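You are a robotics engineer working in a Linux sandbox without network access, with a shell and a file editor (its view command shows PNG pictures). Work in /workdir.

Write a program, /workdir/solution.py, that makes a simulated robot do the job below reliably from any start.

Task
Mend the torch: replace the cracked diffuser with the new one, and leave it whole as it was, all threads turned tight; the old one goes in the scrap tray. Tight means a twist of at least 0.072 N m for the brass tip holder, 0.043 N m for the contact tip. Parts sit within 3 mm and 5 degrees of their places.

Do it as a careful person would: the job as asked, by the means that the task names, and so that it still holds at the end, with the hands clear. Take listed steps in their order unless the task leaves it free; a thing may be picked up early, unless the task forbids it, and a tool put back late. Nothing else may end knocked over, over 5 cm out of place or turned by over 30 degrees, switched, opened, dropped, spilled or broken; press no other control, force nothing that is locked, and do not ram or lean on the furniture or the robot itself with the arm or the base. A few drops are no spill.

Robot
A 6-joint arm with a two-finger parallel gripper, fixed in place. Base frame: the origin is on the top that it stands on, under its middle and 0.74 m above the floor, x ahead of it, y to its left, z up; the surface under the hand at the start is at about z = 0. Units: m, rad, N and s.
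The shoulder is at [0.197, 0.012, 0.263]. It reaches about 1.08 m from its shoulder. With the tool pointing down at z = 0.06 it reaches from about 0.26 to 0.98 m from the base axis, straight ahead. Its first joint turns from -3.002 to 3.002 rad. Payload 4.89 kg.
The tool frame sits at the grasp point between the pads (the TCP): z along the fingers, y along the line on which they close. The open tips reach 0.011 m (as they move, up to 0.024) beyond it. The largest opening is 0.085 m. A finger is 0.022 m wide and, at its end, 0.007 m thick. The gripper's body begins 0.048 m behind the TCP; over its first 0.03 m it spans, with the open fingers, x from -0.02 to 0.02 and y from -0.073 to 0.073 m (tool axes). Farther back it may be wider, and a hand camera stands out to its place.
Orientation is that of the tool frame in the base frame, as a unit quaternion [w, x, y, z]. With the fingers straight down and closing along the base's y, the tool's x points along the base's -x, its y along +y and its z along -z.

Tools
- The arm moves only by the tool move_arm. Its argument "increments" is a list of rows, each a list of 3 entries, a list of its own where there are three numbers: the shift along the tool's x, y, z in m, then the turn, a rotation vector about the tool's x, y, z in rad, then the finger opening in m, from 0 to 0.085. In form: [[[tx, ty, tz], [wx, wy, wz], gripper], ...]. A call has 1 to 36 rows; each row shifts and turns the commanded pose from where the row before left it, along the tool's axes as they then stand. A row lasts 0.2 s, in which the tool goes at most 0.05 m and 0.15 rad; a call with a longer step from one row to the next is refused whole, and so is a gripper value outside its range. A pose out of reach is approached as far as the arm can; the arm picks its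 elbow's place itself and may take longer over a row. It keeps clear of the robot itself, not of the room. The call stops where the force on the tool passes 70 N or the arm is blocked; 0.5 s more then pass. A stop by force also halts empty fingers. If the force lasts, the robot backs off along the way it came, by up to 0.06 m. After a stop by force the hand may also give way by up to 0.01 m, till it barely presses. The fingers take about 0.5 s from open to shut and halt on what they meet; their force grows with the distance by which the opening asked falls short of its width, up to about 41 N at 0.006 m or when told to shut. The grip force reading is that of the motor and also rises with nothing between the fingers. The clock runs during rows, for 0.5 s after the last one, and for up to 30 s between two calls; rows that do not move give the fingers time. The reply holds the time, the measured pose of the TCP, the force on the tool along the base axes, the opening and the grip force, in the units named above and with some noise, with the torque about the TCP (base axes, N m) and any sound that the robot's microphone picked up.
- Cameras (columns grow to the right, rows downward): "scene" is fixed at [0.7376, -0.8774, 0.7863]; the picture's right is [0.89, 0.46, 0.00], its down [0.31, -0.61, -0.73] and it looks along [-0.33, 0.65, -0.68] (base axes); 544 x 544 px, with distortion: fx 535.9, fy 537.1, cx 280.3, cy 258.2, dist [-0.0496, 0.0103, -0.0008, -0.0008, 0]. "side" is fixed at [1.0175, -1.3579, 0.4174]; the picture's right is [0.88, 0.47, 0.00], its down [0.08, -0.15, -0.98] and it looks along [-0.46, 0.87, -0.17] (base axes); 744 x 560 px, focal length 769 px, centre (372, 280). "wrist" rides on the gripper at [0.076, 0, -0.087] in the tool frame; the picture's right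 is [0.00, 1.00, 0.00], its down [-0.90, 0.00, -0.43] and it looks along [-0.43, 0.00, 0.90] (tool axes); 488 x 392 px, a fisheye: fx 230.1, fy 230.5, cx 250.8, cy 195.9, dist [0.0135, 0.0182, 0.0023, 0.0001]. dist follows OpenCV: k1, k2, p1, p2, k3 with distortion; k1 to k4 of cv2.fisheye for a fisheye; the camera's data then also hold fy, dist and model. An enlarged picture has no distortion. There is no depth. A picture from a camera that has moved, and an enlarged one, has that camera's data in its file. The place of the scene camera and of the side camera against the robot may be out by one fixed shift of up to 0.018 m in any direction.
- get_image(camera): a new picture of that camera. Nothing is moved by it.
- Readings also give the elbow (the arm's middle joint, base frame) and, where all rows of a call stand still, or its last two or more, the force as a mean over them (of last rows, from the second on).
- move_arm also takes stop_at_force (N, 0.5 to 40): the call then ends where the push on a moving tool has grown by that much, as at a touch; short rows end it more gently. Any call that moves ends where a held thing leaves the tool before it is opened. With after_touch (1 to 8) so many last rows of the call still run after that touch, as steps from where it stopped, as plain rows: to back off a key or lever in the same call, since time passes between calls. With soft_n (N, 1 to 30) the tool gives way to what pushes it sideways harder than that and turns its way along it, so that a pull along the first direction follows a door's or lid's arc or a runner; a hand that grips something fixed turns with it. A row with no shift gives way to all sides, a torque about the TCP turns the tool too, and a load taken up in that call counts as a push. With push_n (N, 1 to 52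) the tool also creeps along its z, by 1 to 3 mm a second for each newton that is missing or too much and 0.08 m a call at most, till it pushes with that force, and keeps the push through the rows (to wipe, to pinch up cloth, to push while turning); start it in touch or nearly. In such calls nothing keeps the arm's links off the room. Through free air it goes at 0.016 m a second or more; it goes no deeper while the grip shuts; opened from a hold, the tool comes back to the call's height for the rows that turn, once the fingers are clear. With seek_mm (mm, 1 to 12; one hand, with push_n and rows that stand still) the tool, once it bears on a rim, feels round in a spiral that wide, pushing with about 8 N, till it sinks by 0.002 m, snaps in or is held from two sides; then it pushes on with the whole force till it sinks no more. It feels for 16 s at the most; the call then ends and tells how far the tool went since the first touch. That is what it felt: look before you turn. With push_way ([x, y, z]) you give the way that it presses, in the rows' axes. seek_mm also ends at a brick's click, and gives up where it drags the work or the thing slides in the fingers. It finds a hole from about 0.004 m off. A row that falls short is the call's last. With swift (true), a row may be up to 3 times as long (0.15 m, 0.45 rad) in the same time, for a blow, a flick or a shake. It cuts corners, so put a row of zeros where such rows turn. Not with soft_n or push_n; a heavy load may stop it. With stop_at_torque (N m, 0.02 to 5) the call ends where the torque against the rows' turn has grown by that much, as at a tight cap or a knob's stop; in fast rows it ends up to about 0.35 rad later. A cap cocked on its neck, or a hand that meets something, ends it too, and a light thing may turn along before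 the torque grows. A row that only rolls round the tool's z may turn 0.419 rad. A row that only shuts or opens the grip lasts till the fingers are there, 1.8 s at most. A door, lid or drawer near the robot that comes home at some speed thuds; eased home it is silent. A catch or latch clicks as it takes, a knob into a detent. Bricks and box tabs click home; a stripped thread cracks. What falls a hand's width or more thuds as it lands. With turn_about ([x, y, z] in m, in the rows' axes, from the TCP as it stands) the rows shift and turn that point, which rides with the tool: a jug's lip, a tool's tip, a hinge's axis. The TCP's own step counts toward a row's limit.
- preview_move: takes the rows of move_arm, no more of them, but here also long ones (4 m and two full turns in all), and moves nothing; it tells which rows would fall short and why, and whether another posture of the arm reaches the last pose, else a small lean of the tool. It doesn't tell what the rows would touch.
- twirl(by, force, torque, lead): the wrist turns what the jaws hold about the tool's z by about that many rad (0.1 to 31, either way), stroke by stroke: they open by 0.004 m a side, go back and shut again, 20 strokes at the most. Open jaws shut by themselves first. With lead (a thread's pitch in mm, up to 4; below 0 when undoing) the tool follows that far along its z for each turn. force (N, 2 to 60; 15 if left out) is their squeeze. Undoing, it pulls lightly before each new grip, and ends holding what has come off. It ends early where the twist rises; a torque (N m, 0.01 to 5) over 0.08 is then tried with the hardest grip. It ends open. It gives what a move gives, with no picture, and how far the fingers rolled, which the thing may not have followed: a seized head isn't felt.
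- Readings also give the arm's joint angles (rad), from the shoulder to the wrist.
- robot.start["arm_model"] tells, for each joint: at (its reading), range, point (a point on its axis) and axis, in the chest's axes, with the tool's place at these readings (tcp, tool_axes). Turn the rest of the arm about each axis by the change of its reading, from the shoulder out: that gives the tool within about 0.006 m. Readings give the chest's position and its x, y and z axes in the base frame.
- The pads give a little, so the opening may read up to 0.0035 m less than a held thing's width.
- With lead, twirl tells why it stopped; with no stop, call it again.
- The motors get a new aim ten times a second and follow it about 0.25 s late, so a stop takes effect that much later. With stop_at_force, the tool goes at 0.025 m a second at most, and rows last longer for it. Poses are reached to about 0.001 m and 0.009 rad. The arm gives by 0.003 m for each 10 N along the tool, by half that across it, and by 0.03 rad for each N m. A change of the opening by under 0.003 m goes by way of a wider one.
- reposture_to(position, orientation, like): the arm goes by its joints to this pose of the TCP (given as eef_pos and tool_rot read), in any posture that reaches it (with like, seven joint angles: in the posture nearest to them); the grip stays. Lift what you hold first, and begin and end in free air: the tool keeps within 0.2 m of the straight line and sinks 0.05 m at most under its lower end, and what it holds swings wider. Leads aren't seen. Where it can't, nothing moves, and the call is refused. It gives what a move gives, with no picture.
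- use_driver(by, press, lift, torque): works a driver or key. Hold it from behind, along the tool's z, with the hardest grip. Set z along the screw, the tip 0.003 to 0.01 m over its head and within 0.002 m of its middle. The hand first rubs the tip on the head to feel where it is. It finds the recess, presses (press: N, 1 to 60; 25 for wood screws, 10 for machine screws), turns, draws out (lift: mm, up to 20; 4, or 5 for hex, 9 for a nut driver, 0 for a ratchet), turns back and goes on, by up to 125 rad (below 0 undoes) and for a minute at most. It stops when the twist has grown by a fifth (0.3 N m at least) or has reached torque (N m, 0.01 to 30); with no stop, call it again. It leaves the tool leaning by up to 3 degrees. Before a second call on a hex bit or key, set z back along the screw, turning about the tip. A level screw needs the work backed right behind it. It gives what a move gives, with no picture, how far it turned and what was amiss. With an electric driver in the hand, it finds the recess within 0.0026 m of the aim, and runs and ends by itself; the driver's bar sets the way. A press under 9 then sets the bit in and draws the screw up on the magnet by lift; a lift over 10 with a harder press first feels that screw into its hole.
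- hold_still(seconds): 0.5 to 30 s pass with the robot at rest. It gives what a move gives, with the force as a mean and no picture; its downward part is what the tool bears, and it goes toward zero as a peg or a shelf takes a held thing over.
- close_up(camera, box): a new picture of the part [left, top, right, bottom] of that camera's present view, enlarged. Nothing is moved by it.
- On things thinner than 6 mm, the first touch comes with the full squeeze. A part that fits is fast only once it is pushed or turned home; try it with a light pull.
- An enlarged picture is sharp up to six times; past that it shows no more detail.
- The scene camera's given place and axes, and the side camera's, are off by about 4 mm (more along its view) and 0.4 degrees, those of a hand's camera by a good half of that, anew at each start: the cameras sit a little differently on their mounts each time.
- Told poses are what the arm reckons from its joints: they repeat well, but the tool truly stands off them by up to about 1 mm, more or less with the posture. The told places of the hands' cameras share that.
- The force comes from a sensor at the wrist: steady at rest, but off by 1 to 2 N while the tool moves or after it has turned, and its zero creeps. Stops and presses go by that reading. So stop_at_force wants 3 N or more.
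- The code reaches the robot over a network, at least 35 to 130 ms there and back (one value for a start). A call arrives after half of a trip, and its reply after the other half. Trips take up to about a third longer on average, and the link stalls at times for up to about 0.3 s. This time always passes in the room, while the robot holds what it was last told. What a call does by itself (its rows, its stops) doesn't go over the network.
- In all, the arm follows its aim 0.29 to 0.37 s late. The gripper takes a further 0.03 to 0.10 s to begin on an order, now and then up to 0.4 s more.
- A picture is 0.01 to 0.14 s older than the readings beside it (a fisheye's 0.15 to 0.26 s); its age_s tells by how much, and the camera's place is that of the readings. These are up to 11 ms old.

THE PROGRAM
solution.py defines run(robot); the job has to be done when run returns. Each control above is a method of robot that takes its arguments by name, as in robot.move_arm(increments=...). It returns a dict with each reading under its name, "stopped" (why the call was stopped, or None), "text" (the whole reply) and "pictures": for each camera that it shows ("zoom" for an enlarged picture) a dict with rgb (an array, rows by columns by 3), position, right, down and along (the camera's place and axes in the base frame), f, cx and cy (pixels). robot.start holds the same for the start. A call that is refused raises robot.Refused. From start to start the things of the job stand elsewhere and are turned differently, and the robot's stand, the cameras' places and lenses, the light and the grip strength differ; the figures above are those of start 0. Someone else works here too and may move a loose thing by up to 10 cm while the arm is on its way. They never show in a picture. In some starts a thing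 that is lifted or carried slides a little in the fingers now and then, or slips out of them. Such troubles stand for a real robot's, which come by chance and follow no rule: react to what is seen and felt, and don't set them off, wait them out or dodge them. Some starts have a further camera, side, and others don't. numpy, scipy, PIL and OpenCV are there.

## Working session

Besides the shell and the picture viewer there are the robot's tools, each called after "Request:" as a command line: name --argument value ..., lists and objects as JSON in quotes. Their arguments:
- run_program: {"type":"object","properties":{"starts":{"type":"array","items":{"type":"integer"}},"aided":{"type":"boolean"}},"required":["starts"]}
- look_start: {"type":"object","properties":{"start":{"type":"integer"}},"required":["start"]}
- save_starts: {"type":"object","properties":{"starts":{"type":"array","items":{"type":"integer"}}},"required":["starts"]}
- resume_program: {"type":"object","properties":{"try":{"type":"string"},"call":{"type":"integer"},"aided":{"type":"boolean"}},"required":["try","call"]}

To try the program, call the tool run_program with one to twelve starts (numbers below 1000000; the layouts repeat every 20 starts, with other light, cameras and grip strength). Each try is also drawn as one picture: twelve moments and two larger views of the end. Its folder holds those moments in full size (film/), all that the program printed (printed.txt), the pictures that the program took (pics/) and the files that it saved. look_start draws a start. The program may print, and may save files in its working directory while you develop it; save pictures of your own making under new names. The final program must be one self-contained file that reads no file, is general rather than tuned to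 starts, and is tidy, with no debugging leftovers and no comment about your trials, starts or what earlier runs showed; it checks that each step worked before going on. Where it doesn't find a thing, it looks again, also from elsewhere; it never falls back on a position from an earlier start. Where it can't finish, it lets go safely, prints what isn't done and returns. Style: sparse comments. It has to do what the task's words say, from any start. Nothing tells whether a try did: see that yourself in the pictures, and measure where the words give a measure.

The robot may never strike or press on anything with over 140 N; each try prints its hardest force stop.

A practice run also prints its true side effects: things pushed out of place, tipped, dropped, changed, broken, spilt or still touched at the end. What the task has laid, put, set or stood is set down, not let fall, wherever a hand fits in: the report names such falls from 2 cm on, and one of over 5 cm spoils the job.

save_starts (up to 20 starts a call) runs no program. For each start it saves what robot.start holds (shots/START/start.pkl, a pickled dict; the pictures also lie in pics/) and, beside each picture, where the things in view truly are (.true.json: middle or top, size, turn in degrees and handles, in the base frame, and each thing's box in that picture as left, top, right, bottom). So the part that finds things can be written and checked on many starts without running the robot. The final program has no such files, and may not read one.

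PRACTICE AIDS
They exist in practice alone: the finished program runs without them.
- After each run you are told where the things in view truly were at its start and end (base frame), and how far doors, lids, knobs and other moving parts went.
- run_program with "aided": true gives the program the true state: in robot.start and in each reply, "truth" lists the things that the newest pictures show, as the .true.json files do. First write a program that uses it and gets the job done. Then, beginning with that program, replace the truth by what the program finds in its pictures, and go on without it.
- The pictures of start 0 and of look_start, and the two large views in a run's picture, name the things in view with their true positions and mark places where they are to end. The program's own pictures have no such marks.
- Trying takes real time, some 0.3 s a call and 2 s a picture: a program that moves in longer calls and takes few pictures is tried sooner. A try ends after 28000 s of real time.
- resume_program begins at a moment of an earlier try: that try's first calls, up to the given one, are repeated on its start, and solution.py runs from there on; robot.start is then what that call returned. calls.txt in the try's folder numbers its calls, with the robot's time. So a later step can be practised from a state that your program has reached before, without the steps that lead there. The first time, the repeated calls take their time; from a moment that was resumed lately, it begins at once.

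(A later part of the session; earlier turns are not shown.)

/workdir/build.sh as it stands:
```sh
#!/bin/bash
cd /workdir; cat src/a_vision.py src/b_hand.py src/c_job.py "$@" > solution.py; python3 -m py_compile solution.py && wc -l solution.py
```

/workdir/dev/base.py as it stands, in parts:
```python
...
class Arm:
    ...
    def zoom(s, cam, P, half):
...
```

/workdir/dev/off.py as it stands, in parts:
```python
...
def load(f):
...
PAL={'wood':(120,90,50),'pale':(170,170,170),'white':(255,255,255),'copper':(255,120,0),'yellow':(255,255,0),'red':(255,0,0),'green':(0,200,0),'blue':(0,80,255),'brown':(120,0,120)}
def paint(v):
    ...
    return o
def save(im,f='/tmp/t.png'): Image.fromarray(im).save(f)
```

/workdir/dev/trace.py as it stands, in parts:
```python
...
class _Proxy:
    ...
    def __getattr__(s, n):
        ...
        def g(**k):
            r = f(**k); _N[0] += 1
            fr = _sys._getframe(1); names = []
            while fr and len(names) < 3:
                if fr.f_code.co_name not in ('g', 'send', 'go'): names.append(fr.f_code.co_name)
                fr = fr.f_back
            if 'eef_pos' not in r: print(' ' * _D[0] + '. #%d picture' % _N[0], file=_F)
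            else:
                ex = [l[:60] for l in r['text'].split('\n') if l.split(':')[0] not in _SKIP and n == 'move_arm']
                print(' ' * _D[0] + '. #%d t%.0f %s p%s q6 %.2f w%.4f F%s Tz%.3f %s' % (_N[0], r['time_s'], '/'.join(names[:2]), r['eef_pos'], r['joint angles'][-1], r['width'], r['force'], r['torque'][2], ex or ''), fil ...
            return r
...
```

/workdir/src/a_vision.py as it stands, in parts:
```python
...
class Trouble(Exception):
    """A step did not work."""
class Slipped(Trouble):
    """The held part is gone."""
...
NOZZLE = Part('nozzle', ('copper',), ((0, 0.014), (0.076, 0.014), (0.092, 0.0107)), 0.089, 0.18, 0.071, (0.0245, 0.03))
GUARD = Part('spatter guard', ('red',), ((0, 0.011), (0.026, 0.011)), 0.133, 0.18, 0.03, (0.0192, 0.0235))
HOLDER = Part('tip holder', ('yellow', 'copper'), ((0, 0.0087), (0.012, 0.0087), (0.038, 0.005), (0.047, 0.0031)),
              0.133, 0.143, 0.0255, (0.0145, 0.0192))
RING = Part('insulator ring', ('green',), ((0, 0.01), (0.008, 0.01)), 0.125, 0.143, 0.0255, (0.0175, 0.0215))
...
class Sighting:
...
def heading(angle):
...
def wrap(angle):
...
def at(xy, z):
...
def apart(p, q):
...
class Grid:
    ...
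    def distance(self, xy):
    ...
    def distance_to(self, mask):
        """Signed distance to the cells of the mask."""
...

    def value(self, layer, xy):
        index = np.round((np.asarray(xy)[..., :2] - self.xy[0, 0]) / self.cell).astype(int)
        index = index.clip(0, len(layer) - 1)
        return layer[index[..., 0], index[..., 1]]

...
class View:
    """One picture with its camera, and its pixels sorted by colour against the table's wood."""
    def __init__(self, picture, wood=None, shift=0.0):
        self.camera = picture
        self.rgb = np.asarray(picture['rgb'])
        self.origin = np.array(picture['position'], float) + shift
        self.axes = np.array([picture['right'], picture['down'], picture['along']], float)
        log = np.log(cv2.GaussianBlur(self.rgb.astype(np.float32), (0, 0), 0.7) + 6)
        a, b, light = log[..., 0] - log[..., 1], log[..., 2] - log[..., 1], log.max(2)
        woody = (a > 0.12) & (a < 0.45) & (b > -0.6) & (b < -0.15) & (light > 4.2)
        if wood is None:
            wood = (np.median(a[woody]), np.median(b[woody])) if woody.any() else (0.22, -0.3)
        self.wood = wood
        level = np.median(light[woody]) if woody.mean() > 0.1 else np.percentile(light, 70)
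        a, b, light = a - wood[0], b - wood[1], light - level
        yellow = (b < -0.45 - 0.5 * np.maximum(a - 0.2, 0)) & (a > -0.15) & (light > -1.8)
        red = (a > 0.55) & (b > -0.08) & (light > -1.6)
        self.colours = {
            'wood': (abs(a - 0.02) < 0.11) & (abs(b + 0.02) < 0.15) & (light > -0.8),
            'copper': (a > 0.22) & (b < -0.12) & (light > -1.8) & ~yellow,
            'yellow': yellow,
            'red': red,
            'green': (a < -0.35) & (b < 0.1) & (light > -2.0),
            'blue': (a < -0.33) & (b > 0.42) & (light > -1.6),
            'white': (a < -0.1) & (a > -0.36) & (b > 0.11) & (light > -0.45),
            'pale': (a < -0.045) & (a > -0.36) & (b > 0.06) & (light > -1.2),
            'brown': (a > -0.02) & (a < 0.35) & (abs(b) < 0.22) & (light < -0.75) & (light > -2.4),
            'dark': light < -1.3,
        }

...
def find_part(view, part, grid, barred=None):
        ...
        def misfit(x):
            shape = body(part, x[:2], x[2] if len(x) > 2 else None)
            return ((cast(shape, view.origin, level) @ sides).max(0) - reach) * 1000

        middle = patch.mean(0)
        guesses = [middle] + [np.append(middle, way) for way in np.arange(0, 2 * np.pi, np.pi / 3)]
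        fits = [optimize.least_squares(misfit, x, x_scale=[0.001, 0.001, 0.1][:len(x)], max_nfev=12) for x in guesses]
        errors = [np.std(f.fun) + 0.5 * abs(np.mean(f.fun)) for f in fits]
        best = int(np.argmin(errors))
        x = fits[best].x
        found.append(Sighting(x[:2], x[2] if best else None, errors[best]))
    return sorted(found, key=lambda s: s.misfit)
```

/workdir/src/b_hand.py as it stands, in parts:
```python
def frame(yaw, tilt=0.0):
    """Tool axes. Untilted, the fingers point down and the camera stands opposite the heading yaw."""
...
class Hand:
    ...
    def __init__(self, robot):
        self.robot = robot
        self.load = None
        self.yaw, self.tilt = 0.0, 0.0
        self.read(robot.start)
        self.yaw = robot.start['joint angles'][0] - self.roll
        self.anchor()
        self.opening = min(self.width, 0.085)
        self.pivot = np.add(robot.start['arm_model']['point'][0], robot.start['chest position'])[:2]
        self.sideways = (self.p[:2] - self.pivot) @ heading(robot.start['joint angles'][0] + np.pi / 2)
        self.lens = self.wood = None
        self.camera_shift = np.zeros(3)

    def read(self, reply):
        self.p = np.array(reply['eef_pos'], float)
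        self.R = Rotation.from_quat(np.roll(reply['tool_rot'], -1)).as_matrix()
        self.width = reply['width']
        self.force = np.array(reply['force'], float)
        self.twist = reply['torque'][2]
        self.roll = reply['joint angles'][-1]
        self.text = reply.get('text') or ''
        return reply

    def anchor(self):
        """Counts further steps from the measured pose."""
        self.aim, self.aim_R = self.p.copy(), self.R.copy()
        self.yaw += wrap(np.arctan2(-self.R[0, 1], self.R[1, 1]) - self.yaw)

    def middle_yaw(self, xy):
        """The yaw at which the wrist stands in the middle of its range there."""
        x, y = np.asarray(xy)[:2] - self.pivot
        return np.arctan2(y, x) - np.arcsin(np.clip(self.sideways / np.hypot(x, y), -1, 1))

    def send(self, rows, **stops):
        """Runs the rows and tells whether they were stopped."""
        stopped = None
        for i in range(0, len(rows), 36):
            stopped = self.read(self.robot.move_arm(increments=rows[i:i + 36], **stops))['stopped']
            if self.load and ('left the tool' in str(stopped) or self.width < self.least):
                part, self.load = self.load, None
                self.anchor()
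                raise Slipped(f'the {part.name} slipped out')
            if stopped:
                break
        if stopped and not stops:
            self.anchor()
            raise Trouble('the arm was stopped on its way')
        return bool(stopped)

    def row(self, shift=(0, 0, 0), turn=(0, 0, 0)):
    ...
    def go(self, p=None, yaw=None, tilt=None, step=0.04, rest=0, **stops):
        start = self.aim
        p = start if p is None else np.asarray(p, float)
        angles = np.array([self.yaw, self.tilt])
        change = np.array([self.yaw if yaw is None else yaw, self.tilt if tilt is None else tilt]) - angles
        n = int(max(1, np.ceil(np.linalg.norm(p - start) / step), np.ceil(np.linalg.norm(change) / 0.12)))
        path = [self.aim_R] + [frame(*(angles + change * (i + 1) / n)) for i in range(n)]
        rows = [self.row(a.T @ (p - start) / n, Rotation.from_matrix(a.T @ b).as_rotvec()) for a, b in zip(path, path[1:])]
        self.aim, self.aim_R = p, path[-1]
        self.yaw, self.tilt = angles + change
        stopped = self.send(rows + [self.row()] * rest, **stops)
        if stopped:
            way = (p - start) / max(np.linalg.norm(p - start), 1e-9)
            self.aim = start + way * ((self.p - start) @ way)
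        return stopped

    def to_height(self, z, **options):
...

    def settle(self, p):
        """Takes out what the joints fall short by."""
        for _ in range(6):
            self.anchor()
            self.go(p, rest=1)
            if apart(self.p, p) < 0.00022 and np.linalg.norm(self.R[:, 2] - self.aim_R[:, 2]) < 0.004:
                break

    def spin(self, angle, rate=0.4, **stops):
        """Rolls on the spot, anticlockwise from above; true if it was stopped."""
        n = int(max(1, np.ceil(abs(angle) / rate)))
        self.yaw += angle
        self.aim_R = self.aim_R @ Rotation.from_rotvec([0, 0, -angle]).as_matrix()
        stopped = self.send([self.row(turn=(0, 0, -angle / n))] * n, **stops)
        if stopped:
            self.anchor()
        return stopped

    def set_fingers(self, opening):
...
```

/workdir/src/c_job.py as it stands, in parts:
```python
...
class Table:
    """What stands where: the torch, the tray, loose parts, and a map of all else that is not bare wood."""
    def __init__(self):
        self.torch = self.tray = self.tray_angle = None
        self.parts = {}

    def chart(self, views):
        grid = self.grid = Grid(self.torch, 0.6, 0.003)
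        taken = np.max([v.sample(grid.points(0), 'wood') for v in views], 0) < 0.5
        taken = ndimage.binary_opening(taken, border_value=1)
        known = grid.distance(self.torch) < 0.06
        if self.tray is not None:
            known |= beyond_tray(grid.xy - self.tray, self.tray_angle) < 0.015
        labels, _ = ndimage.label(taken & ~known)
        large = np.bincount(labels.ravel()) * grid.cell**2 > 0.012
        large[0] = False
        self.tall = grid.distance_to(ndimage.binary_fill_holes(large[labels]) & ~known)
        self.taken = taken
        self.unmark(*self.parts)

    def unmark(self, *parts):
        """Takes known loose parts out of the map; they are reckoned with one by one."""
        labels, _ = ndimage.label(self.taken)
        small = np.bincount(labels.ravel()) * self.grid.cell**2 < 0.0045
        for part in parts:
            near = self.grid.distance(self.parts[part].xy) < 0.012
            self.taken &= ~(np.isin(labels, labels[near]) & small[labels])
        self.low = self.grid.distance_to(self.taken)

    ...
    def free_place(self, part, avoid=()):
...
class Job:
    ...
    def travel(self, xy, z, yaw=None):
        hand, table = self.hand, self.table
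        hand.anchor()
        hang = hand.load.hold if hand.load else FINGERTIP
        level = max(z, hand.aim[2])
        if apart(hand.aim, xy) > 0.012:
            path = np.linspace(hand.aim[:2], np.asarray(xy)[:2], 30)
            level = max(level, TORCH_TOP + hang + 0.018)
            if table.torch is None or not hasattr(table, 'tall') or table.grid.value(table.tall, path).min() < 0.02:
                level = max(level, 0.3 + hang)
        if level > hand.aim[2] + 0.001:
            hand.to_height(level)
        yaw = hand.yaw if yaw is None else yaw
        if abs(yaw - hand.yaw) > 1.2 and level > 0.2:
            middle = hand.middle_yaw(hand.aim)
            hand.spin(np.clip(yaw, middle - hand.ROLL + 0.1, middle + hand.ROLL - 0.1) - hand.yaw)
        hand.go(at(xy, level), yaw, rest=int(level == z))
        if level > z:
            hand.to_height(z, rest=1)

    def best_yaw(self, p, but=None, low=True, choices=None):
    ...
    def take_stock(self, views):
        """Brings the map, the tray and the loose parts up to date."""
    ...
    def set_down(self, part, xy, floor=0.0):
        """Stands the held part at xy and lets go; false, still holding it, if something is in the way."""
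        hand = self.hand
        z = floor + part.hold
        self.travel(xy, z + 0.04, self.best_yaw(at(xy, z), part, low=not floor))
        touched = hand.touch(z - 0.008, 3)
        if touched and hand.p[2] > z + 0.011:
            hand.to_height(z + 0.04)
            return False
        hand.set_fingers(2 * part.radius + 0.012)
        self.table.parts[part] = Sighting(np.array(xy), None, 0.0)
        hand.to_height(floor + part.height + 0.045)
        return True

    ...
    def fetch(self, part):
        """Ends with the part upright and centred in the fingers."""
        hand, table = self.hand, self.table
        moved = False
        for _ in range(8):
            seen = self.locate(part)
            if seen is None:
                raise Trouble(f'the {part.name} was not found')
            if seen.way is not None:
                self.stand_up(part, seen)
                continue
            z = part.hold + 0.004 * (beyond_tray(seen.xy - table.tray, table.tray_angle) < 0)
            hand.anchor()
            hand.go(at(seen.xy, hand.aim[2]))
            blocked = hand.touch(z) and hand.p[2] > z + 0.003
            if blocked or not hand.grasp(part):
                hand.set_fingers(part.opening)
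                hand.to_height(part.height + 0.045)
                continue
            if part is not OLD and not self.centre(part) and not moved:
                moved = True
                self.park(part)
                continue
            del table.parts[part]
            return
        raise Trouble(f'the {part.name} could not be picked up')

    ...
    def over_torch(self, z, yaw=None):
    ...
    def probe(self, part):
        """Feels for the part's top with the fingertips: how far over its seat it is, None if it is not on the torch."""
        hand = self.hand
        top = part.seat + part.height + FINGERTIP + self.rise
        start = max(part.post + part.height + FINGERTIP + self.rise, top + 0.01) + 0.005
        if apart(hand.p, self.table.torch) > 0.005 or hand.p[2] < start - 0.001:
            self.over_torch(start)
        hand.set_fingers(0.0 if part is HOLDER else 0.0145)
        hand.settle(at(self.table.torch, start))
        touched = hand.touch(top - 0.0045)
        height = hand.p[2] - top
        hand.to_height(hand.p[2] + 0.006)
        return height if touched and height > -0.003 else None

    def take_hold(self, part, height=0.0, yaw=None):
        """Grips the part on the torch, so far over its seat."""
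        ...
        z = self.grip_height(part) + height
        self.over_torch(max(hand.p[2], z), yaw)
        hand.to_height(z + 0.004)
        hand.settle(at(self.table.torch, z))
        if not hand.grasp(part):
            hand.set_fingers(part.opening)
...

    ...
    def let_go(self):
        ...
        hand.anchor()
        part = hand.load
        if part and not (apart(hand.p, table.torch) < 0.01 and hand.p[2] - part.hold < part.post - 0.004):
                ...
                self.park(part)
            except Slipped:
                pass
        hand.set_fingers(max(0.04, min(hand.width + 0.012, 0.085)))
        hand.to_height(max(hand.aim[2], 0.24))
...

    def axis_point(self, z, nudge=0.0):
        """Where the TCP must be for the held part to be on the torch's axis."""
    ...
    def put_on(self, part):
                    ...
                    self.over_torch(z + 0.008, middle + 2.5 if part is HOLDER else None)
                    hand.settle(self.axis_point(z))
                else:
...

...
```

```bash
cd /workdir; python3 - <<'E'
import re
s=open('src/a_vision.py').read()
s=s.replace("'wood': (abs(a - 0.02) < 0.11) & (abs(b + 0.02) < 0.15) & (light > -0.8),","'wood': (abs(a - 0.02) < 0.11) & (abs(b + 0.02) < 0.15) & (a + 0.7 * b > -0.07) & (light > -0.8),")
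open('src/a_vision.py','w').write(s)

s=open('src/b_hand.py').read()
s=s.replace('''        self.yaw += wrap(np.arctan2(-self.R[0, 1], self.R[1, 1]) - self.yaw)
''','''        self.yaw += wrap(np.arctan2(-self.R[0, 1], self.R[1, 1]) - self.yaw)
        self.exact = False

    def realign(self):
        """After a stop the robot's aim is only roughly known; this sets it anew, in free air."""
        if not self.exact:
            self.aim_R = frame(self.yaw, self.tilt)
            turn = np.roll(Rotation.from_matrix(self.aim_R).as_quat(), 1)
            self.check(self.robot.reposture_to(position=self.aim.tolist(), orientation=turn.tolist(), like=self.joints))
            self.exact = True
''')
s=s.replace("        self.roll = reply['joint angles'][-1]\n        self.text = reply.get('text') or ''\n        return reply\n","        self.joints = list(reply['joint angles'])\n        self.roll = self.joints[-1]\n")
s=s.replace('''    def send(self, rows, **stops):
        """Runs the rows and tells whether they were stopped."""
        stopped = None
        for i in range(0, len(rows), 36):
            stopped = self.read(self.robot.move_arm(increments=rows[i:i + 36], **stops))['stopped']
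            if self.load and ('left the tool' in str(stopped) or self.width < self.least):
                part, self.load = self.load, None
                self.anchor()
                raise Slipped(f'the {part.name} slipped out')
            if stopped:
                break
        if stopped and not stops:
            self.anchor()
            raise Trouble('the arm was stopped on its way')
        return bool(stopped)
''','''    def check(self, reply, may_stop=False):
        """Takes in a reply and tells whether the call was stopped."""
        self.read(reply)
        stopped = reply['stopped']
        if self.load and ('left the tool' in str(stopped) or self.width < self.least):
            part, self.load = self.load, None
            self.anchor()
            raise Slipped(f'the {part.name} slipped out')
        if stopped and not may_stop:
            self.anchor()
            raise Trouble('the arm was stopped on its way')
        return bool(stopped)

    def send(self, rows, **stops):
        return any(self.check(self.robot.move_arm(increments=rows[i:i + 36], **stops), bool(stops))
                   for i in range(0, len(rows), 36))
''')
s=s.replace('''            self.aim = start + way * ((self.p - start) @ way)
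''','''            self.aim = start + way * ((self.p - start) @ way)
            self.exact = False
''')
a=s.index("    def settle("); b=s.index("    def spin(")
s=s[:a]+s[b:]
s=s.replace("self.yaw = robot.start['joint angles'][0] - self.roll","self.yaw = self.joints[0] - self.roll").replace("heading(robot.start['joint angles'][0] + np.pi / 2)","heading(self.joints[0] + np.pi / 2)")
open('src/b_hand.py','w').write(s)

s=open('src/c_job.py').read()
s=s.replace('''        large = np.bincount(labels.ravel()) * grid.cell**2 > 0.012
        large[0] = False
        self.tall = grid.distance_to(ndimage.binary_fill_holes(large[labels]) & ~known)
''','''        self.tall = grid.distance_to(~grid.larger(~grid.larger(taken & ~known, 0.012), 0.01))
''').replace("        labels, _ = ndimage.label(taken & ~known)\n","")
s=s.replace('''        labels, _ = ndimage.label(self.taken)
        small = np.bincount(labels.ravel()) * self.grid.cell**2 < 0.0045
        for part in parts:
            near = self.grid.distance(self.parts[part].xy) < 0.012
            self.taken &= ~(np.isin(labels, labels[near]) & small[labels])
''','''        small = self.taken & ~self.grid.larger(self.taken, 0.0045)
        for part in parts:
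            self.taken &= ~ndimage.binary_propagation(small & (self.grid.distance(self.parts[part].xy) < 0.012), mask=small)
''')
s=s.replace('''        hand, table = self.hand, self.table
        hand.anchor()
        hang =''','''        hand, table = self.hand, self.table
        hang =''')
s=s.replace('''        hand.go(at(xy, level), yaw, rest=int(level == z))
        if level > z:
''','''        hand.go(at(xy, level), yaw, rest=int(level == z))
        hand.realign()
        if level > z:
''')
s=s.replace("if table.torch is None or not hasattr(table, 'tall') or table.grid.value","if table.grid is None or table.grid.value").replace("self.torch = self.tray = self.tray_angle = None","self.torch = self.tray = self.tray_angle = None\n        self.grid = self.taken = self.low = self.tall = None")
s=s.replace("if touched and hand.p[2] > z + 0.011:","if not touched or hand.p[2] > z + 0.011:")
s=s.replace("            hand.anchor()\n            hand.go(at(seen.xy, hand.aim[2]))","            hand.go(at(seen.xy, hand.aim[2]))")
s=s.replace('''        if apart(hand.p, self.table.torch) > 0.005 or hand.p[2] < start - 0.001:
            self.over_torch(start)
        hand.set_fingers(0.0 if part is HOLDER else 0.0145)
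        hand.settle(at(self.table.torch, start))
''','''        self.over_torch(start)
        hand.set_fingers(0.0 if part is HOLDER else 0.0145)
''')
s=s.replace('''        self.over_torch(max(hand.p[2], z), yaw)
        hand.to_height(z + 0.004)
        hand.settle(at(self.table.torch, z))
''','''        self.over_torch(z, yaw)
''')
s=s.replace("        hand.settle(at(self.table.torch, z))\n","")
s=s.replace("                    hand.settle(self.axis_point(z))","                    hand.go(self.axis_point(z))")
s=s.replace('''        hand.anchor()
        part = hand.load''','''        part = hand.load''')
s=s.replace('''            except Slipped:
                pass
''','''            except Slipped:
                pass
''')
open('src/c_job.py','w').write(s)

s=open('src/a_vision.py').read()
s=s.replace('''    def value(self, layer, xy):''','''    def larger(self, mask, area):
        """The patches of the mask that cover more than this area."""
        labels, _ = ndimage.label(mask)
        return mask & (np.bincount(labels.ravel()) * self.cell**2 > area)[labels]

    def value(self, layer, xy):''')
open('src/a_vision.py','w').write(s)
E
grep -n settle src/*.py; sed -i "s/not in ('g', 'send', 'go')/not in ('g', 'send', 'go', '<genexpr>', 'to_height')/" dev/trace.py; ./build.sh dev/trace.py
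cat > /tmp/t5.py <<'E'
exec(open('/workdir/dev/off.py').read())
ims=[]
for f in sorted(glob.glob('runs/01[67]_*/log.pkl')):
    L=pickle.load(open(f,'rb')); T={}
    for e in L:
        if e['tag']=='survey': T.update(e['truth'])
    V=[View(e['pic']) for e in L if e['tag']=='survey']
    j=Job.__new__(Job); t=j.table=Table(); t.torch=np.array(T['copper nozzle']['centre'][:2]); j.take_stock(V)
    print(f[5:16],t.parts,T['diffuser']['centre'])
    im=np.zeros(t.taken.shape+(3,),np.uint8); im[~t.taken]=120; im[t.tall<0]=(200,0,0)
    for p in (NOZZLE,GUARD,HOLDER,RING): t.parts[p]=Sighting(t.free_place(p),None,0)
    for p,s in t.parts.items(): im[t.grid.distance(s.xy)<0.012]=PAL[p.colours[0]]
    ims.append(im[50:-50,50:-50])
save(np.vstack([np.hstack(ims[:5]),np.hstack(ims[5:])]))
E
python3 /tmp/t5.py | cut -c1-20,200-400
```

```text
1116 solution.py
016_start1/ {Part(na.float64(0.09032583610573598), misfit=np.float64(0.8801979786270298))} [0.487, -0.438, 0.01]
017_start11 {Part(na.float64(5.166864000055747), misfit=np.float64(1.9314410294860882))} [0.485, -0.546, 0.01]
017_start14 {Part(na.float64(5.234455590381693), misfit=np.float64(0.8123910357787965))} [0.563, -0.363, 0.01]
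017_start16 {Part(na.float64(2.0801649551462793), misfit=np.float64(1.6272253684263143))} [0.635, -0.535, 0.01]
017_start17 {Part(na.float64(2.0653288543593082), misfit=np.float64(1.0081769719958635))} [0.362, -0.23, 0.01]
017_start2/ {Part(na.float64(5.229363432452388), misfit=np.float64(1.1426793048719703))} [0.369, -0.253, 0.01]
017_start3/ {Part(na.float64(1.5359855332080201), misfit=np.float64(1.4376278603756738))} [0.464, -0.622, 0.01]
017_start5/ {Part(na.float64(3.2856365536100416), misfit=np.float64(1.0277775370792808))} [0.458, -0.335, 0.01]
017_start6/ {Part(na.float64(4.247149992064542), misfit=np.float64(1.3053460613045933))} [0.384, -0.315, 0.01]
017_start8/ {Part(naloat64(4.1803920001053205), misfit=np.float64(1.059445119113853))} [0.614, 0.285, 0.01]
```

View /tmp/t.png

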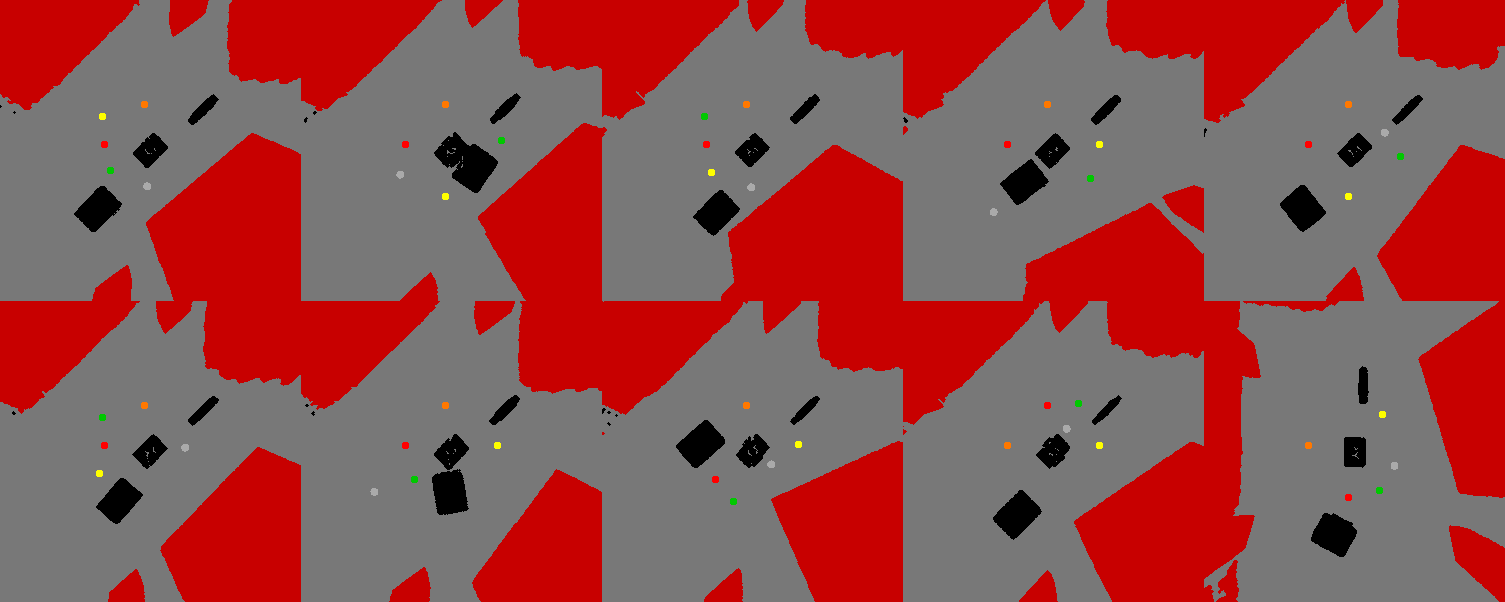

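```bash
cd /workdir; python3 - <<'E'
s=open('src/a_vision.py').read()
s=s.replace("        best = int(np.argmin(errors))\n","        best = int(np.argmin(np.array(errors) + 400 * grid.cell * (np.arange(len(errors)) > 0)))\n")
open('src/a_vision.py','w').write(s)
E
./build.sh dev/trace.py
```

```text
1116 solution.py
```

Request:
run_program --starts '[0]'

```text
start 0: the program ran to its end; ended at 1629 s after 1206 calls; force stops 5, the hardest at 70 N; side effects: none; picture: runs/022_start0/film.png
truly, at the start (base frame, m): diffuser middle [0.567, -0.261, 0.01], turned -96.0 degrees; copper nozzle middle [0.484, -0.251, 0.135], turned -45.0 degrees; scrap top [0.607, -0.409, 0.004], turned -128.0 degrees
truly, at the end (base frame, m): diffuser middle [0.567, -0.261, 0.01], turned -96.0 degrees; insulator ring middle [0.385, -0.39, 0.004], turned -124.0 degrees; spatter guard middle [0.465, -0.389, 0.013], turned -40.0 degrees; brass tip holder middle [0.648, -0.294, 0.011], turned -167.0 degrees; contact tip middle [0.648, -0.294, 0.031], turned -167.0 degrees; copper nozzle middle [0.345, -0.27, 0.046], turned -151.0 degrees; cracked diffuser middle [0.607, -0.411, 0.014], turned -62.0 degrees; scrap top [0.607, -0.409, 0.004], turned -128.0 degrees; leaflet middle [0.668, -0.05, 0.133], turned -25.0 degrees; scrap tray middle [0.607, -0.409, 0.014], turned -128.0 degrees
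the new diffuser was not found; trying again
the new diffuser was not found; trying again
the arm was stopped on its way; trying again
the arm was stopped on its way; trying again
the arm was stopped on its way; trying again
the arm was stopped on its way; trying again
the arm was stopped on its way; trying again
the arm was stopped on its way; trying again
Stopped: the new diffuser could not be fitted. Not done: fit the new diffuser; fit the insulator ring; fit the tip holder; tighten the contact tip; fit the spatter guard; fit the nozzle; see the cracked diffuser in the tray.
```

```bash
cd /workdir; grep -v '^ *\. ' runs/022_start0/dbg.txt | cut -c1-220 | sed -n 1,135p; grep -n "stopped" runs/022_start0/dbg.txt | grep -v "changed by" | cut -c1-220 | head
```

```text
> find_torch()
 < find_torch([,,]) = [[0.465, -0.23],1.1858]
 < find_torch([,]) = [[0.483, -0.256],0.5012]
 > find_axis([0.483, -0.256] [,])
  < find_mouth([0.483, -0.256]) = [[0.4826, -0.2472],1.3184]
  < find_mouth([0.483, -0.256]) = [[0.4844, -0.2552],1.0742]
  > take_stock([,])
   < find_tray([,]) = [[0.6105, -0.4122],0.8727,1.8797]
   > candidates(new diffuser [,] [0.4835, -0.2512])
    < find_part(new diffuser  arr) = [S(0.5689 -0.2663 way=None mis=1.12),S(0.2042 -0.3077 way=None mis=4.55),S(0.3044 -0.4203 way=2.23 mis=8.51),S(0.0650 -0.1895 way=0.14 mis=12.60),S(0.7463 -0.1887 way=None mis=16.38),
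    < find_part(new diffuser  arr) = [S(0.5643 -0.2556 way=None mis=1.79),S(0.0450 -0.2050 way=1.45 mis=3.16),S(0.0448 -0.2647 way=1.76 mis=3.79),S(0.3731 -0.6747 way=None mis=5.54),S(0.4235 -0.6822 way=6.28 mis=5.59),S(
   < candidates(new diffuser [,] [0.4835, -0.2512]) = [S(0.5689 -0.2663 way=None mis=1.12),S(0.5643 -0.2556 way=None mis=1.79),S(0.0450 -0.2050 way=1.45 mis=3.16),S(0.0448 -0.2647 way=1.76 mis=3.79),S(0.2042 -0.3077 way=
 < find_axis([0.483, -0.256] [,]) = True
> measure_torch()
 > probe(nozzle)
 < probe(nozzle) = 0.0003
> take_off(nozzle)
 > take_hold(nozzle 0.0000 None)
 > park(nozzle)
  > set_down(nozzle [0.3455, -0.2692])
  < set_down(nozzle [0.3455, -0.2692]) = True
> take_off(spatter guard)
 > take_hold(spatter guard 0.0000 None)
 > park(spatter guard)
  > set_down(spatter guard [0.4655, -0.3892])
  < set_down(spatter guard [0.4655, -0.3892]) = True
> take_off(tip holder)
 > take_hold(tip holder 0.0000 -2.8121)
 > unscrew()
  > find_flats()
  > is_fast()
  < is_fast() = True
  > is_fast()
  < is_fast() = True
  > is_fast()
  < is_fast() = True
  > is_fast()
  < is_fast() = True
  > is_fast()
  < is_fast() = True
  > is_fast()
  < is_fast() = True
  > is_fast()
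  < is_fast() = False
 > park(tip holder)
  > set_down(tip holder [0.6485, -0.2932])
  < set_down(tip holder [0.6485, -0.2932]) = True
> take_off(insulator ring)
 > take_hold(insulator ring 0.0000 None)
 > park(insulator ring)
  > set_down(insulator ring [0.3845, -0.3892])
  < set_down(insulator ring [0.3845, -0.3892]) = True
> take_off(cracked diffuser)
 > take_hold(cracked diffuser 0.0000 None)
 > scrap(cracked diffuser)
  > locate_tray()
   < find_tray([]) = [[0.6065, -0.4102],0.8727,1.9282]
  > set_down(cracked diffuser [0.6065, -0.4102] 0.0040)
  < set_down(cracked diffuser [0.6065, -0.4102] 0.0040) = True
> put_on(new diffuser)
 > fetch(new diffuser)
  > locate(new diffuser)
   > inspect(new diffuser S(0.5689 -0.2663 way=None mis=1.12))
    < find_part(new diffuser  arr) = [S(0.5364 -0.3022 way=None mis=3.61),S(0.5443 -0.2271 way=None mis=3.82)]
    < find_part(new diffuser  arr) = [S(0.4894 -0.2874 way=5.11 mis=3.44),S(0.4959 -0.3298 way=None mis=3.73)]
    < find_part(new diffuser  arr) = [S(0.5142 -0.2525 way=2.16 mis=4.25),S(0.4696 -0.2760 way=2.12 mis=9.34)]
    < find_part(new diffuser  arr) = [S(0.5656 -0.2609 way=None mis=1.04),S(0.4961 -0.2495 way=5.42 mis=13.49)]
    < find_part(new diffuser  arr) = [S(0.5376 -0.3007 way=None mis=3.68),S(0.5360 -0.2253 way=None mis=3.80)]
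   < inspect(new diffuser S(0.5689 -0.2663 way=None mis=1.12)) = None
   > take_stock([,])
    < find_tray([,]) = [[0.6075, -0.4122],0.8727,1.8756]
    > candidates(nozzle [,] [0.4835, -0.2512])
     < find_part(nozzle  arr) = [S(0.3462 -0.2675 way=None mis=1.48),S(0.6390 -0.2851 way=None mis=13.71)]
     < find_part(nozzle  arr) = [S(0.3468 -0.2715 way=None mis=1.77),S(0.6350 -0.2955 way=None mis=18.42)]
    < candidates(nozzle [,] [0.4835, -0.2512]) = [S(0.3462 -0.2675 way=None mis=1.48),S(0.3468 -0.2715 way=None mis=1.77)]
    > candidates(spatter guard [,] [0.4835, -0.2512])
     < find_part(spatter guard  arr) = [S(0.4651 -0.3854 way=None mis=1.68)]
     < find_part(spatter guard  arr) = [S(0.4661 -0.3933 way=None mis=4.42),S(0.4621 -0.3824 way=None mis=5.61)]
    < candidates(spatter guard [,] [0.4835, -0.2512]) = [S(0.4651 -0.3854 way=None mis=1.68),S(0.4661 -0.3933 way=None mis=4.42)]
    > candidates(tip holder [,] [0.4835, -0.2512])
     < find_part(tip holder  arr) = [S(0.6456 -0.2907 way=None mis=2.01),S(0.3245 -0.2746 way=3.48 mis=5.83)]
     < find_part(tip holder  arr) = [S(0.6464 -0.2954 way=None mis=1.79),S(0.3366 -0.2681 way=2.83 mis=3.57)]
    < candidates(tip holder [,] [0.4835, -0.2512]) = [S(0.6464 -0.2954 way=None mis=1.79),S(0.6456 -0.2907 way=None mis=2.01),S(0.3366 -0.2681 way=2.83 mis=3.57)]
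    > candidates(insulator ring [,] [0.4835, -0.2512])
     < find_part(insulator ring  arr) = [S(0.3832 -0.3877 way=None mis=0.70)]
     < find_part(insulator ring  arr) = [S(0.3852 -0.3912 way=None mis=0.48)]
    < candidates(insulator ring [,] [0.4835, -0.2512]) = [S(0.3852 -0.3912 way=None mis=0.48),S(0.3832 -0.3877 way=None mis=0.70)]
    > candidates(cracked diffuser [,] [0.4835, -0.2512])
     < find_part(cracked diffuser  arr) = [S(0.6057 -0.4091 way=None mis=2.45),S(0.1610 -0.3697 way=None mis=3.72),S(0.3647 -0.5171 way=None mis=3.77),S(0.4021 -0.5869 way=None mis=19.99),S(0.2140 -0.3308 way=3.87 mis=20
     < find_part(cracked diffuser  arr) = [S(0.7805 -0.2205 way=5.9 mis=4.78),S(0.6122 -0.4164 way=None mis=5.97),S(0.6018 -0.4079 way=None mis=6.11),S(0.8820 -0.2112 way=None mis=21.47)]
    < candidates(cracked diffuser [,] [0.4835, -0.2512]) = [S(0.6057 -0.4091 way=None mis=2.45),S(0.1610 -0.3697 way=None mis=3.72),S(0.3647 -0.5171 way=None mis=3.77),S(0.7805 -0.2205 way=5.9 mis=4.78)]
   > candidates(new diffuser [,] [0.4835, -0.2512])
    < find_part(new diffuser  arr) = [S(0.5646 -0.2597 way=2.06 mis=1.32),S(0.0432 -0.2012 way=1.44 mis=4.05),S(0.0426 -0.2803 way=2.03 mis=4.75),S(0.2071 -0.3514 way=1.96 mis=6.13),S(0.0480 0.1955 way=3.93 mis=8.32),S(0
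    < find_part(new diffuser  arr) = [S(0.5678 -0.2620 way=None mis=1.42),S(0.4335 -0.4916 way=None mis=2.27),S(0.8123 -0.2227 way=None mis=3.17),S(0.2038 -0.3065 way=None mis=5.10),S(0.0596 -0.1908 way=3.27 mis=6.79),S(
   < candidates(new diffuser [,] [0.4835, -0.2512]) = [S(0.5646 -0.2597 way=2.06 mis=1.32),S(0.5678 -0.2620 way=None mis=1.42),S(0.4335 -0.4916 way=None mis=2.27),S(0.8123 -0.2227 way=None mis=3.17),S(0.0432 -0.2012 way=
   > inspect(new diffuser S(0.5646 -0.2597 way=2.06 mis=1.32))
    < find_part(new diffuser  arr) = [S(0.5664 -0.2614 way=None mis=0.23),S(0.5426 -0.3034 way=None mis=3.68),S(0.6105 -0.2704 way=None mis=3.91),S(0.5255 -0.2590 way=None mis=5.36)]
    < find_part(new diffuser  arr) = [S(0.5382 -0.3011 way=None mis=3.62),S(0.5281 -0.2244 way=6.09 mis=5.24)]
    < find_part(new diffuser  arr) = [S(0.4979 -0.3291 way=None mis=3.81),S(0.4906 -0.2883 way=4.75 mis=4.04)]
    < find_part(new diffuser  arr) = [S(0.4615 -0.2870 way=None mis=3.76),S(0.5401 -0.3013 way=None mis=5.24)]
    < find_part(new diffuser  arr) = [S(0.4760 -0.2576 way=1.85 mis=18.51)]
   < inspect(new diffuser S(0.5646 -0.2597 way=2.06 mis=1.32)) = None
   > inspect(new diffuser S(0.4335 -0.4916 way=None mis=2.27))
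    < find_part(new diffuser  arr) = [S(0.4451 -0.5372 way=None mis=3.57),S(0.3852 -0.4909 way=None mis=3.81)]
    < find_part(new diffuser  arr) = [S(0.4497 -0.5849 way=None mis=3.71),S(0.3974 -0.5302 way=None mis=3.77)]
    < find_part(new diffuser  arr) = [S(0.4291 -0.6282 way=None mis=3.58),S(0.4127 -0.5547 way=None mis=3.75)]
    < find_part(new diffuser  arr) = [S(0.3959 -0.6594 way=5.25 mis=11.51)]
    < find_part(new diffuser  arr) = [S(0.3945 -0.6777 way=2.09 mis=18.17)]
   < inspect(new diffuser S(0.4335 -0.4916 way=None mis=2.27)) = None
   > inspect(new diffuser S(0.8123 -0.2227 way=None mis=3.17))
    < find_part(new diffuser  arr) = [S(0.7972 -0.2030 way=2.67 mis=12.35)]
    < find_part(new diffuser  arr) = [S(0.8045 -0.1987 way=-0.16 mis=22.93)]
    < find_part(new diffuser  arr) = [S(0.8069 -0.1998 way=2.87 mis=19.59)]
   < inspect(new diffuser S(0.8123 -0.2227 way=None mis=3.17)) = None
   > inspect(new diffuser S(0.0432 -0.2012 way=1.44 mis=4.05))
   < inspect(new diffuser S(0.0432 -0.2012 way=1.44 mis=4.05)) = None
   > inspect(new diffuser S(0.0426 -0.2803 way=2.03 mis=4.75))
    < find_part(new diffuser  arr) = [S(0.0227 -0.2890 way=2.08 mis=19.35)]
    < find_part(new diffuser  arr) = [S(0.0206 -0.2887 way=5.25 mis=20.90)]
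   < inspect(new diffuser S(0.0426 -0.2803 way=2.03 mis=4.75)) = None
   > candidates(new diffuser [,] [0.6835, -0.2512])
    < find_part(new diffuser  arr) = [S(0.5631 -0.2611 way=None mis=2.24),S(0.3119 -0.3994 way=6.28 mis=3.24),S(0.4159 -0.3671 way=None mis=3.46),S(0.6529 -0.5076 way=None mis=3.60),S(0.3969 -0.4957 way=None mis=3.94),S(
    < find_part(new diffuser  arr) = [S(0.5661 -0.2623 way=None mis=1.55),S(0.4842 -0.3242 way=2.44 mis=5.33),S(1.0488 -0.6768 way=4.44 mis=5.50),S(1.0694 -0.6473 way=0.79 mis=6.80)]
   < candidates(new diffuser [,] [0.6835, -0.2512]) = [S(0.5661 -0.2623 way=None mis=1.55),S(0.5631 -0.2611 way=None mis=2.24),S(0.3119 -0.3994 way=6.28 mis=3.24),S(0.4159 -0.3671 way=None mis=3.46),S(0.6529 -0.5076 way=
   > inspect(new diffuser S(0.5661 -0.2623 way=None mis=1.55))
    < find_part(new diffuser  arr) = [S(0.5581 -0.2272 way=None mis=3.59),S(0.5850 -0.2970 way=None mis=3.60),S(0.5679 -0.2898 way=None mis=4.18),S(0.5923 -0.2239 way=0.0 mis=4.75),S(0.4986 -0.2940 way=1.77 mis=8.86)]
    < find_part(new diffuser  arr) = [S(0.5663 -0.2611 way=None mis=0.28),S(0.5576 -0.1998 way=None mis=3.46),S(0.5023 -0.2689 way=1.96 mis=7.22),S(0.5285 -0.2607 way=5.11 mis=7.29)]
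    < find_part(new diffuser  arr) = [S(0.5541 -0.2246 way=None mis=3.54),S(0.5854 -0.2951 way=None mis=3.54),S(0.5656 -0.2884 way=None mis=4.29),S(0.4991 -0.2934 way=1.77 mis=8.90)]
    < find_part(new diffuser  arr) = [S(0.5664 -0.2601 way=None mis=0.87),S(0.5543 -0.1969 way=None mis=3.57),S(0.4843 -0.2276 way=4.91 mis=6.00),S(0.5023 -0.2691 way=-1.18 mis=6.70),S(0.5292 -0.2603 way=5.28 mis=7.22)]
    < find_part(new diffuser  arr) = [S(0.5921 -0.2955 way=None mis=3.62),S(0.5717 -0.2241 way=0.0 mis=4.71),S(0.5008 -0.2913 way=4.91 mis=9.44)]
   < inspect(new diffuser S(0.5661 -0.2623 way=None mis=1.55)) = None
   > inspect(new diffuser S(0.3119 -0.3994 way=6.28 mis=3.24))
    < find_part(new diffuser  arr) = [S(0.3260 -0.4285 way=None mis=3.55)]
    < find_part(new diffuser  arr) = [S(0.3196 -0.4265 way=None mis=3.80)]
   < inspect(new diffuser S(0.3119 -0.3994 way=6.28 mis=3.24)) = None
1187:    . #794 t1095 travel/inspect p[0.5938, -0.2524, 0.0432] q6 2.36 w0.0406 F[1.1, 0.5, -0.6] Tz-0.010 ['stopped in row 3: the held thing left the tool; the commande']
1188:   ! inspect Trouble('the arm was stopped on its way')
1189:  ! locate Trouble('the arm was stopped on its way')
1190: ! fetch Trouble('the arm was stopped on its way')
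1191: > recover(new diffuser the arm was stopped on its way)
1668:    . #1133 t1535 travel/inspect p[0.4769, -0.261, 0.1258] q6 0.25 w0.0449 F[-1.0, -2.5, 1.0] Tz-0.030 ['stops so far: 1, the hardest at 70 N', 'stopped in row 5: the force on the tool passed its limit at ']
1669:   ! inspect Trouble('the arm was stopped on its way')
1670:  ! locate Trouble('the arm was stopped on its way')
1671: ! fetch Trouble('the arm was stopped on its way')
1672: > recover(new diffuser the arm was stopped on its way)
```

```bash
cd /workdir; sed -n 1183,1187p runs/022_start0/dbg.txt | cut -c1-200;  sed -n 1663,1668p runs/022_start0/dbg.txt | cut -c1-200; ls runs/022_start0/pics/*zoom.png | head -20 | tr '\n' ' '; cat > /tmp/t4.py <<'E'
exec(open('/workdir/dev/off.py').read())
w=View(load(sorted(glob.glob('runs/022_start0/pics/*wrist.png'))[1])).wood
F=sorted(glob.glob('runs/022_start0/pics/*zoom.png'))
V=[View(load(f),w) for f in (F[2],F[5],F[7])]
save(np.vstack([np.hstack([v.rgb for v in V]),np.hstack([paint(v) for v in V])]))
E
python3 /tmp/t4.py
```

```text
    . #791 t1092 travel/inspect p[0.5939, -0.253, 0.0219] q6 2.36 w0.0425 F[-10.9, 6.6, 48.1] Tz-0.020 
    . #792 picture
    < find_part(new diffuser  arr) = [S(0.5983 -0.2797 way=None mis=3.52),S(0.5896 -0.2246 way=None mis=4.30),S(0.5536 -0.2241 way=4.52 mis=5.54),S(0.5658 -0.2841 way=None mis=5.79),S(0.5952 -0.2999 w
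    . #793 t1094 set_fingers/inspect p[0.594, -0.2531, 0.0219] q6 2.36 w0.0425 F[-11.3, 6.2, 48.4] Tz-0.020 
    . #794 t1095 travel/inspect p[0.5938, -0.2524, 0.0432] q6 2.36 w0.0406 F[1.1, 0.5, -0.6] Tz-0.010 ['stopped in row 3: the held thing left the tool; the commande']
    < find_part(new diffuser  arr) = [S(0.4757 -0.2613 way=5.19 mis=16.65)]
    . #1129 t1529 set_fingers/inspect p[0.4652, -0.295, 0.1239] q6 -1.82 w0.0406 F[-3.2, -8.3, 4.3] Tz-0.080 
    . #1130 t1530 travel/inspect p[0.4648, -0.2946, 0.222] q6 -1.82 w0.0406 F[-3.4, -8.4, 3.0] Tz-0.090 
    . #1131 t1532 spin/travel p[0.4648, -0.2948, 0.222] q6 0.19 w0.0406 F[-1.1, -3.2, 0.5] Tz-0.040 
    . #1132 t1533 travel/inspect p[0.4751, -0.261, 0.2217] q6 0.25 w0.0406 F[-1.3, -3.1, 0.4] Tz-0.030 
    . #1133 t1535 travel/inspect p[0.4769, -0.261, 0.1258] q6 0.25 w0.0449 F[-1.0, -2.5, 1.0] Tz-0.030 ['stops so far: 1, the hardest at 70 N', 'stopped in row 5: the force on the tool passed its limi
runs/022_start0/pics/013_zoom.png runs/022_start0/pics/017_zoom.png runs/022_start0/pics/1004_zoom.png runs/022_start0/pics/1010_zoom.png runs/022_start0/pics/1015_zoom.png runs/022_start0/pics/1021_zoom.png runs/022_start0/pics/1026_zoom.png runs/022_start0/pics/1031_zoom.png runs/022_start0/pics/1036_zoom.png runs/022_start0/pics/1042_zoom.png runs/022_start0/pics/1047_zoom.png runs/022_start0/pics/1052_zoom.png runs/022_start0/pics/1057_zoom.png runs/022_start0/pics/1062_zoom.png runs/022_start0/pics/1067_zoom.png runs/022_start0/pics/1078_zoom.png runs/022_start0/pics/1083_zoom.png runs/022_start0/pics/1089_zoom.png runs/022_start0/pics/1095_zoom.png runs/022_start0/pics/1101_zoom.png 
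```

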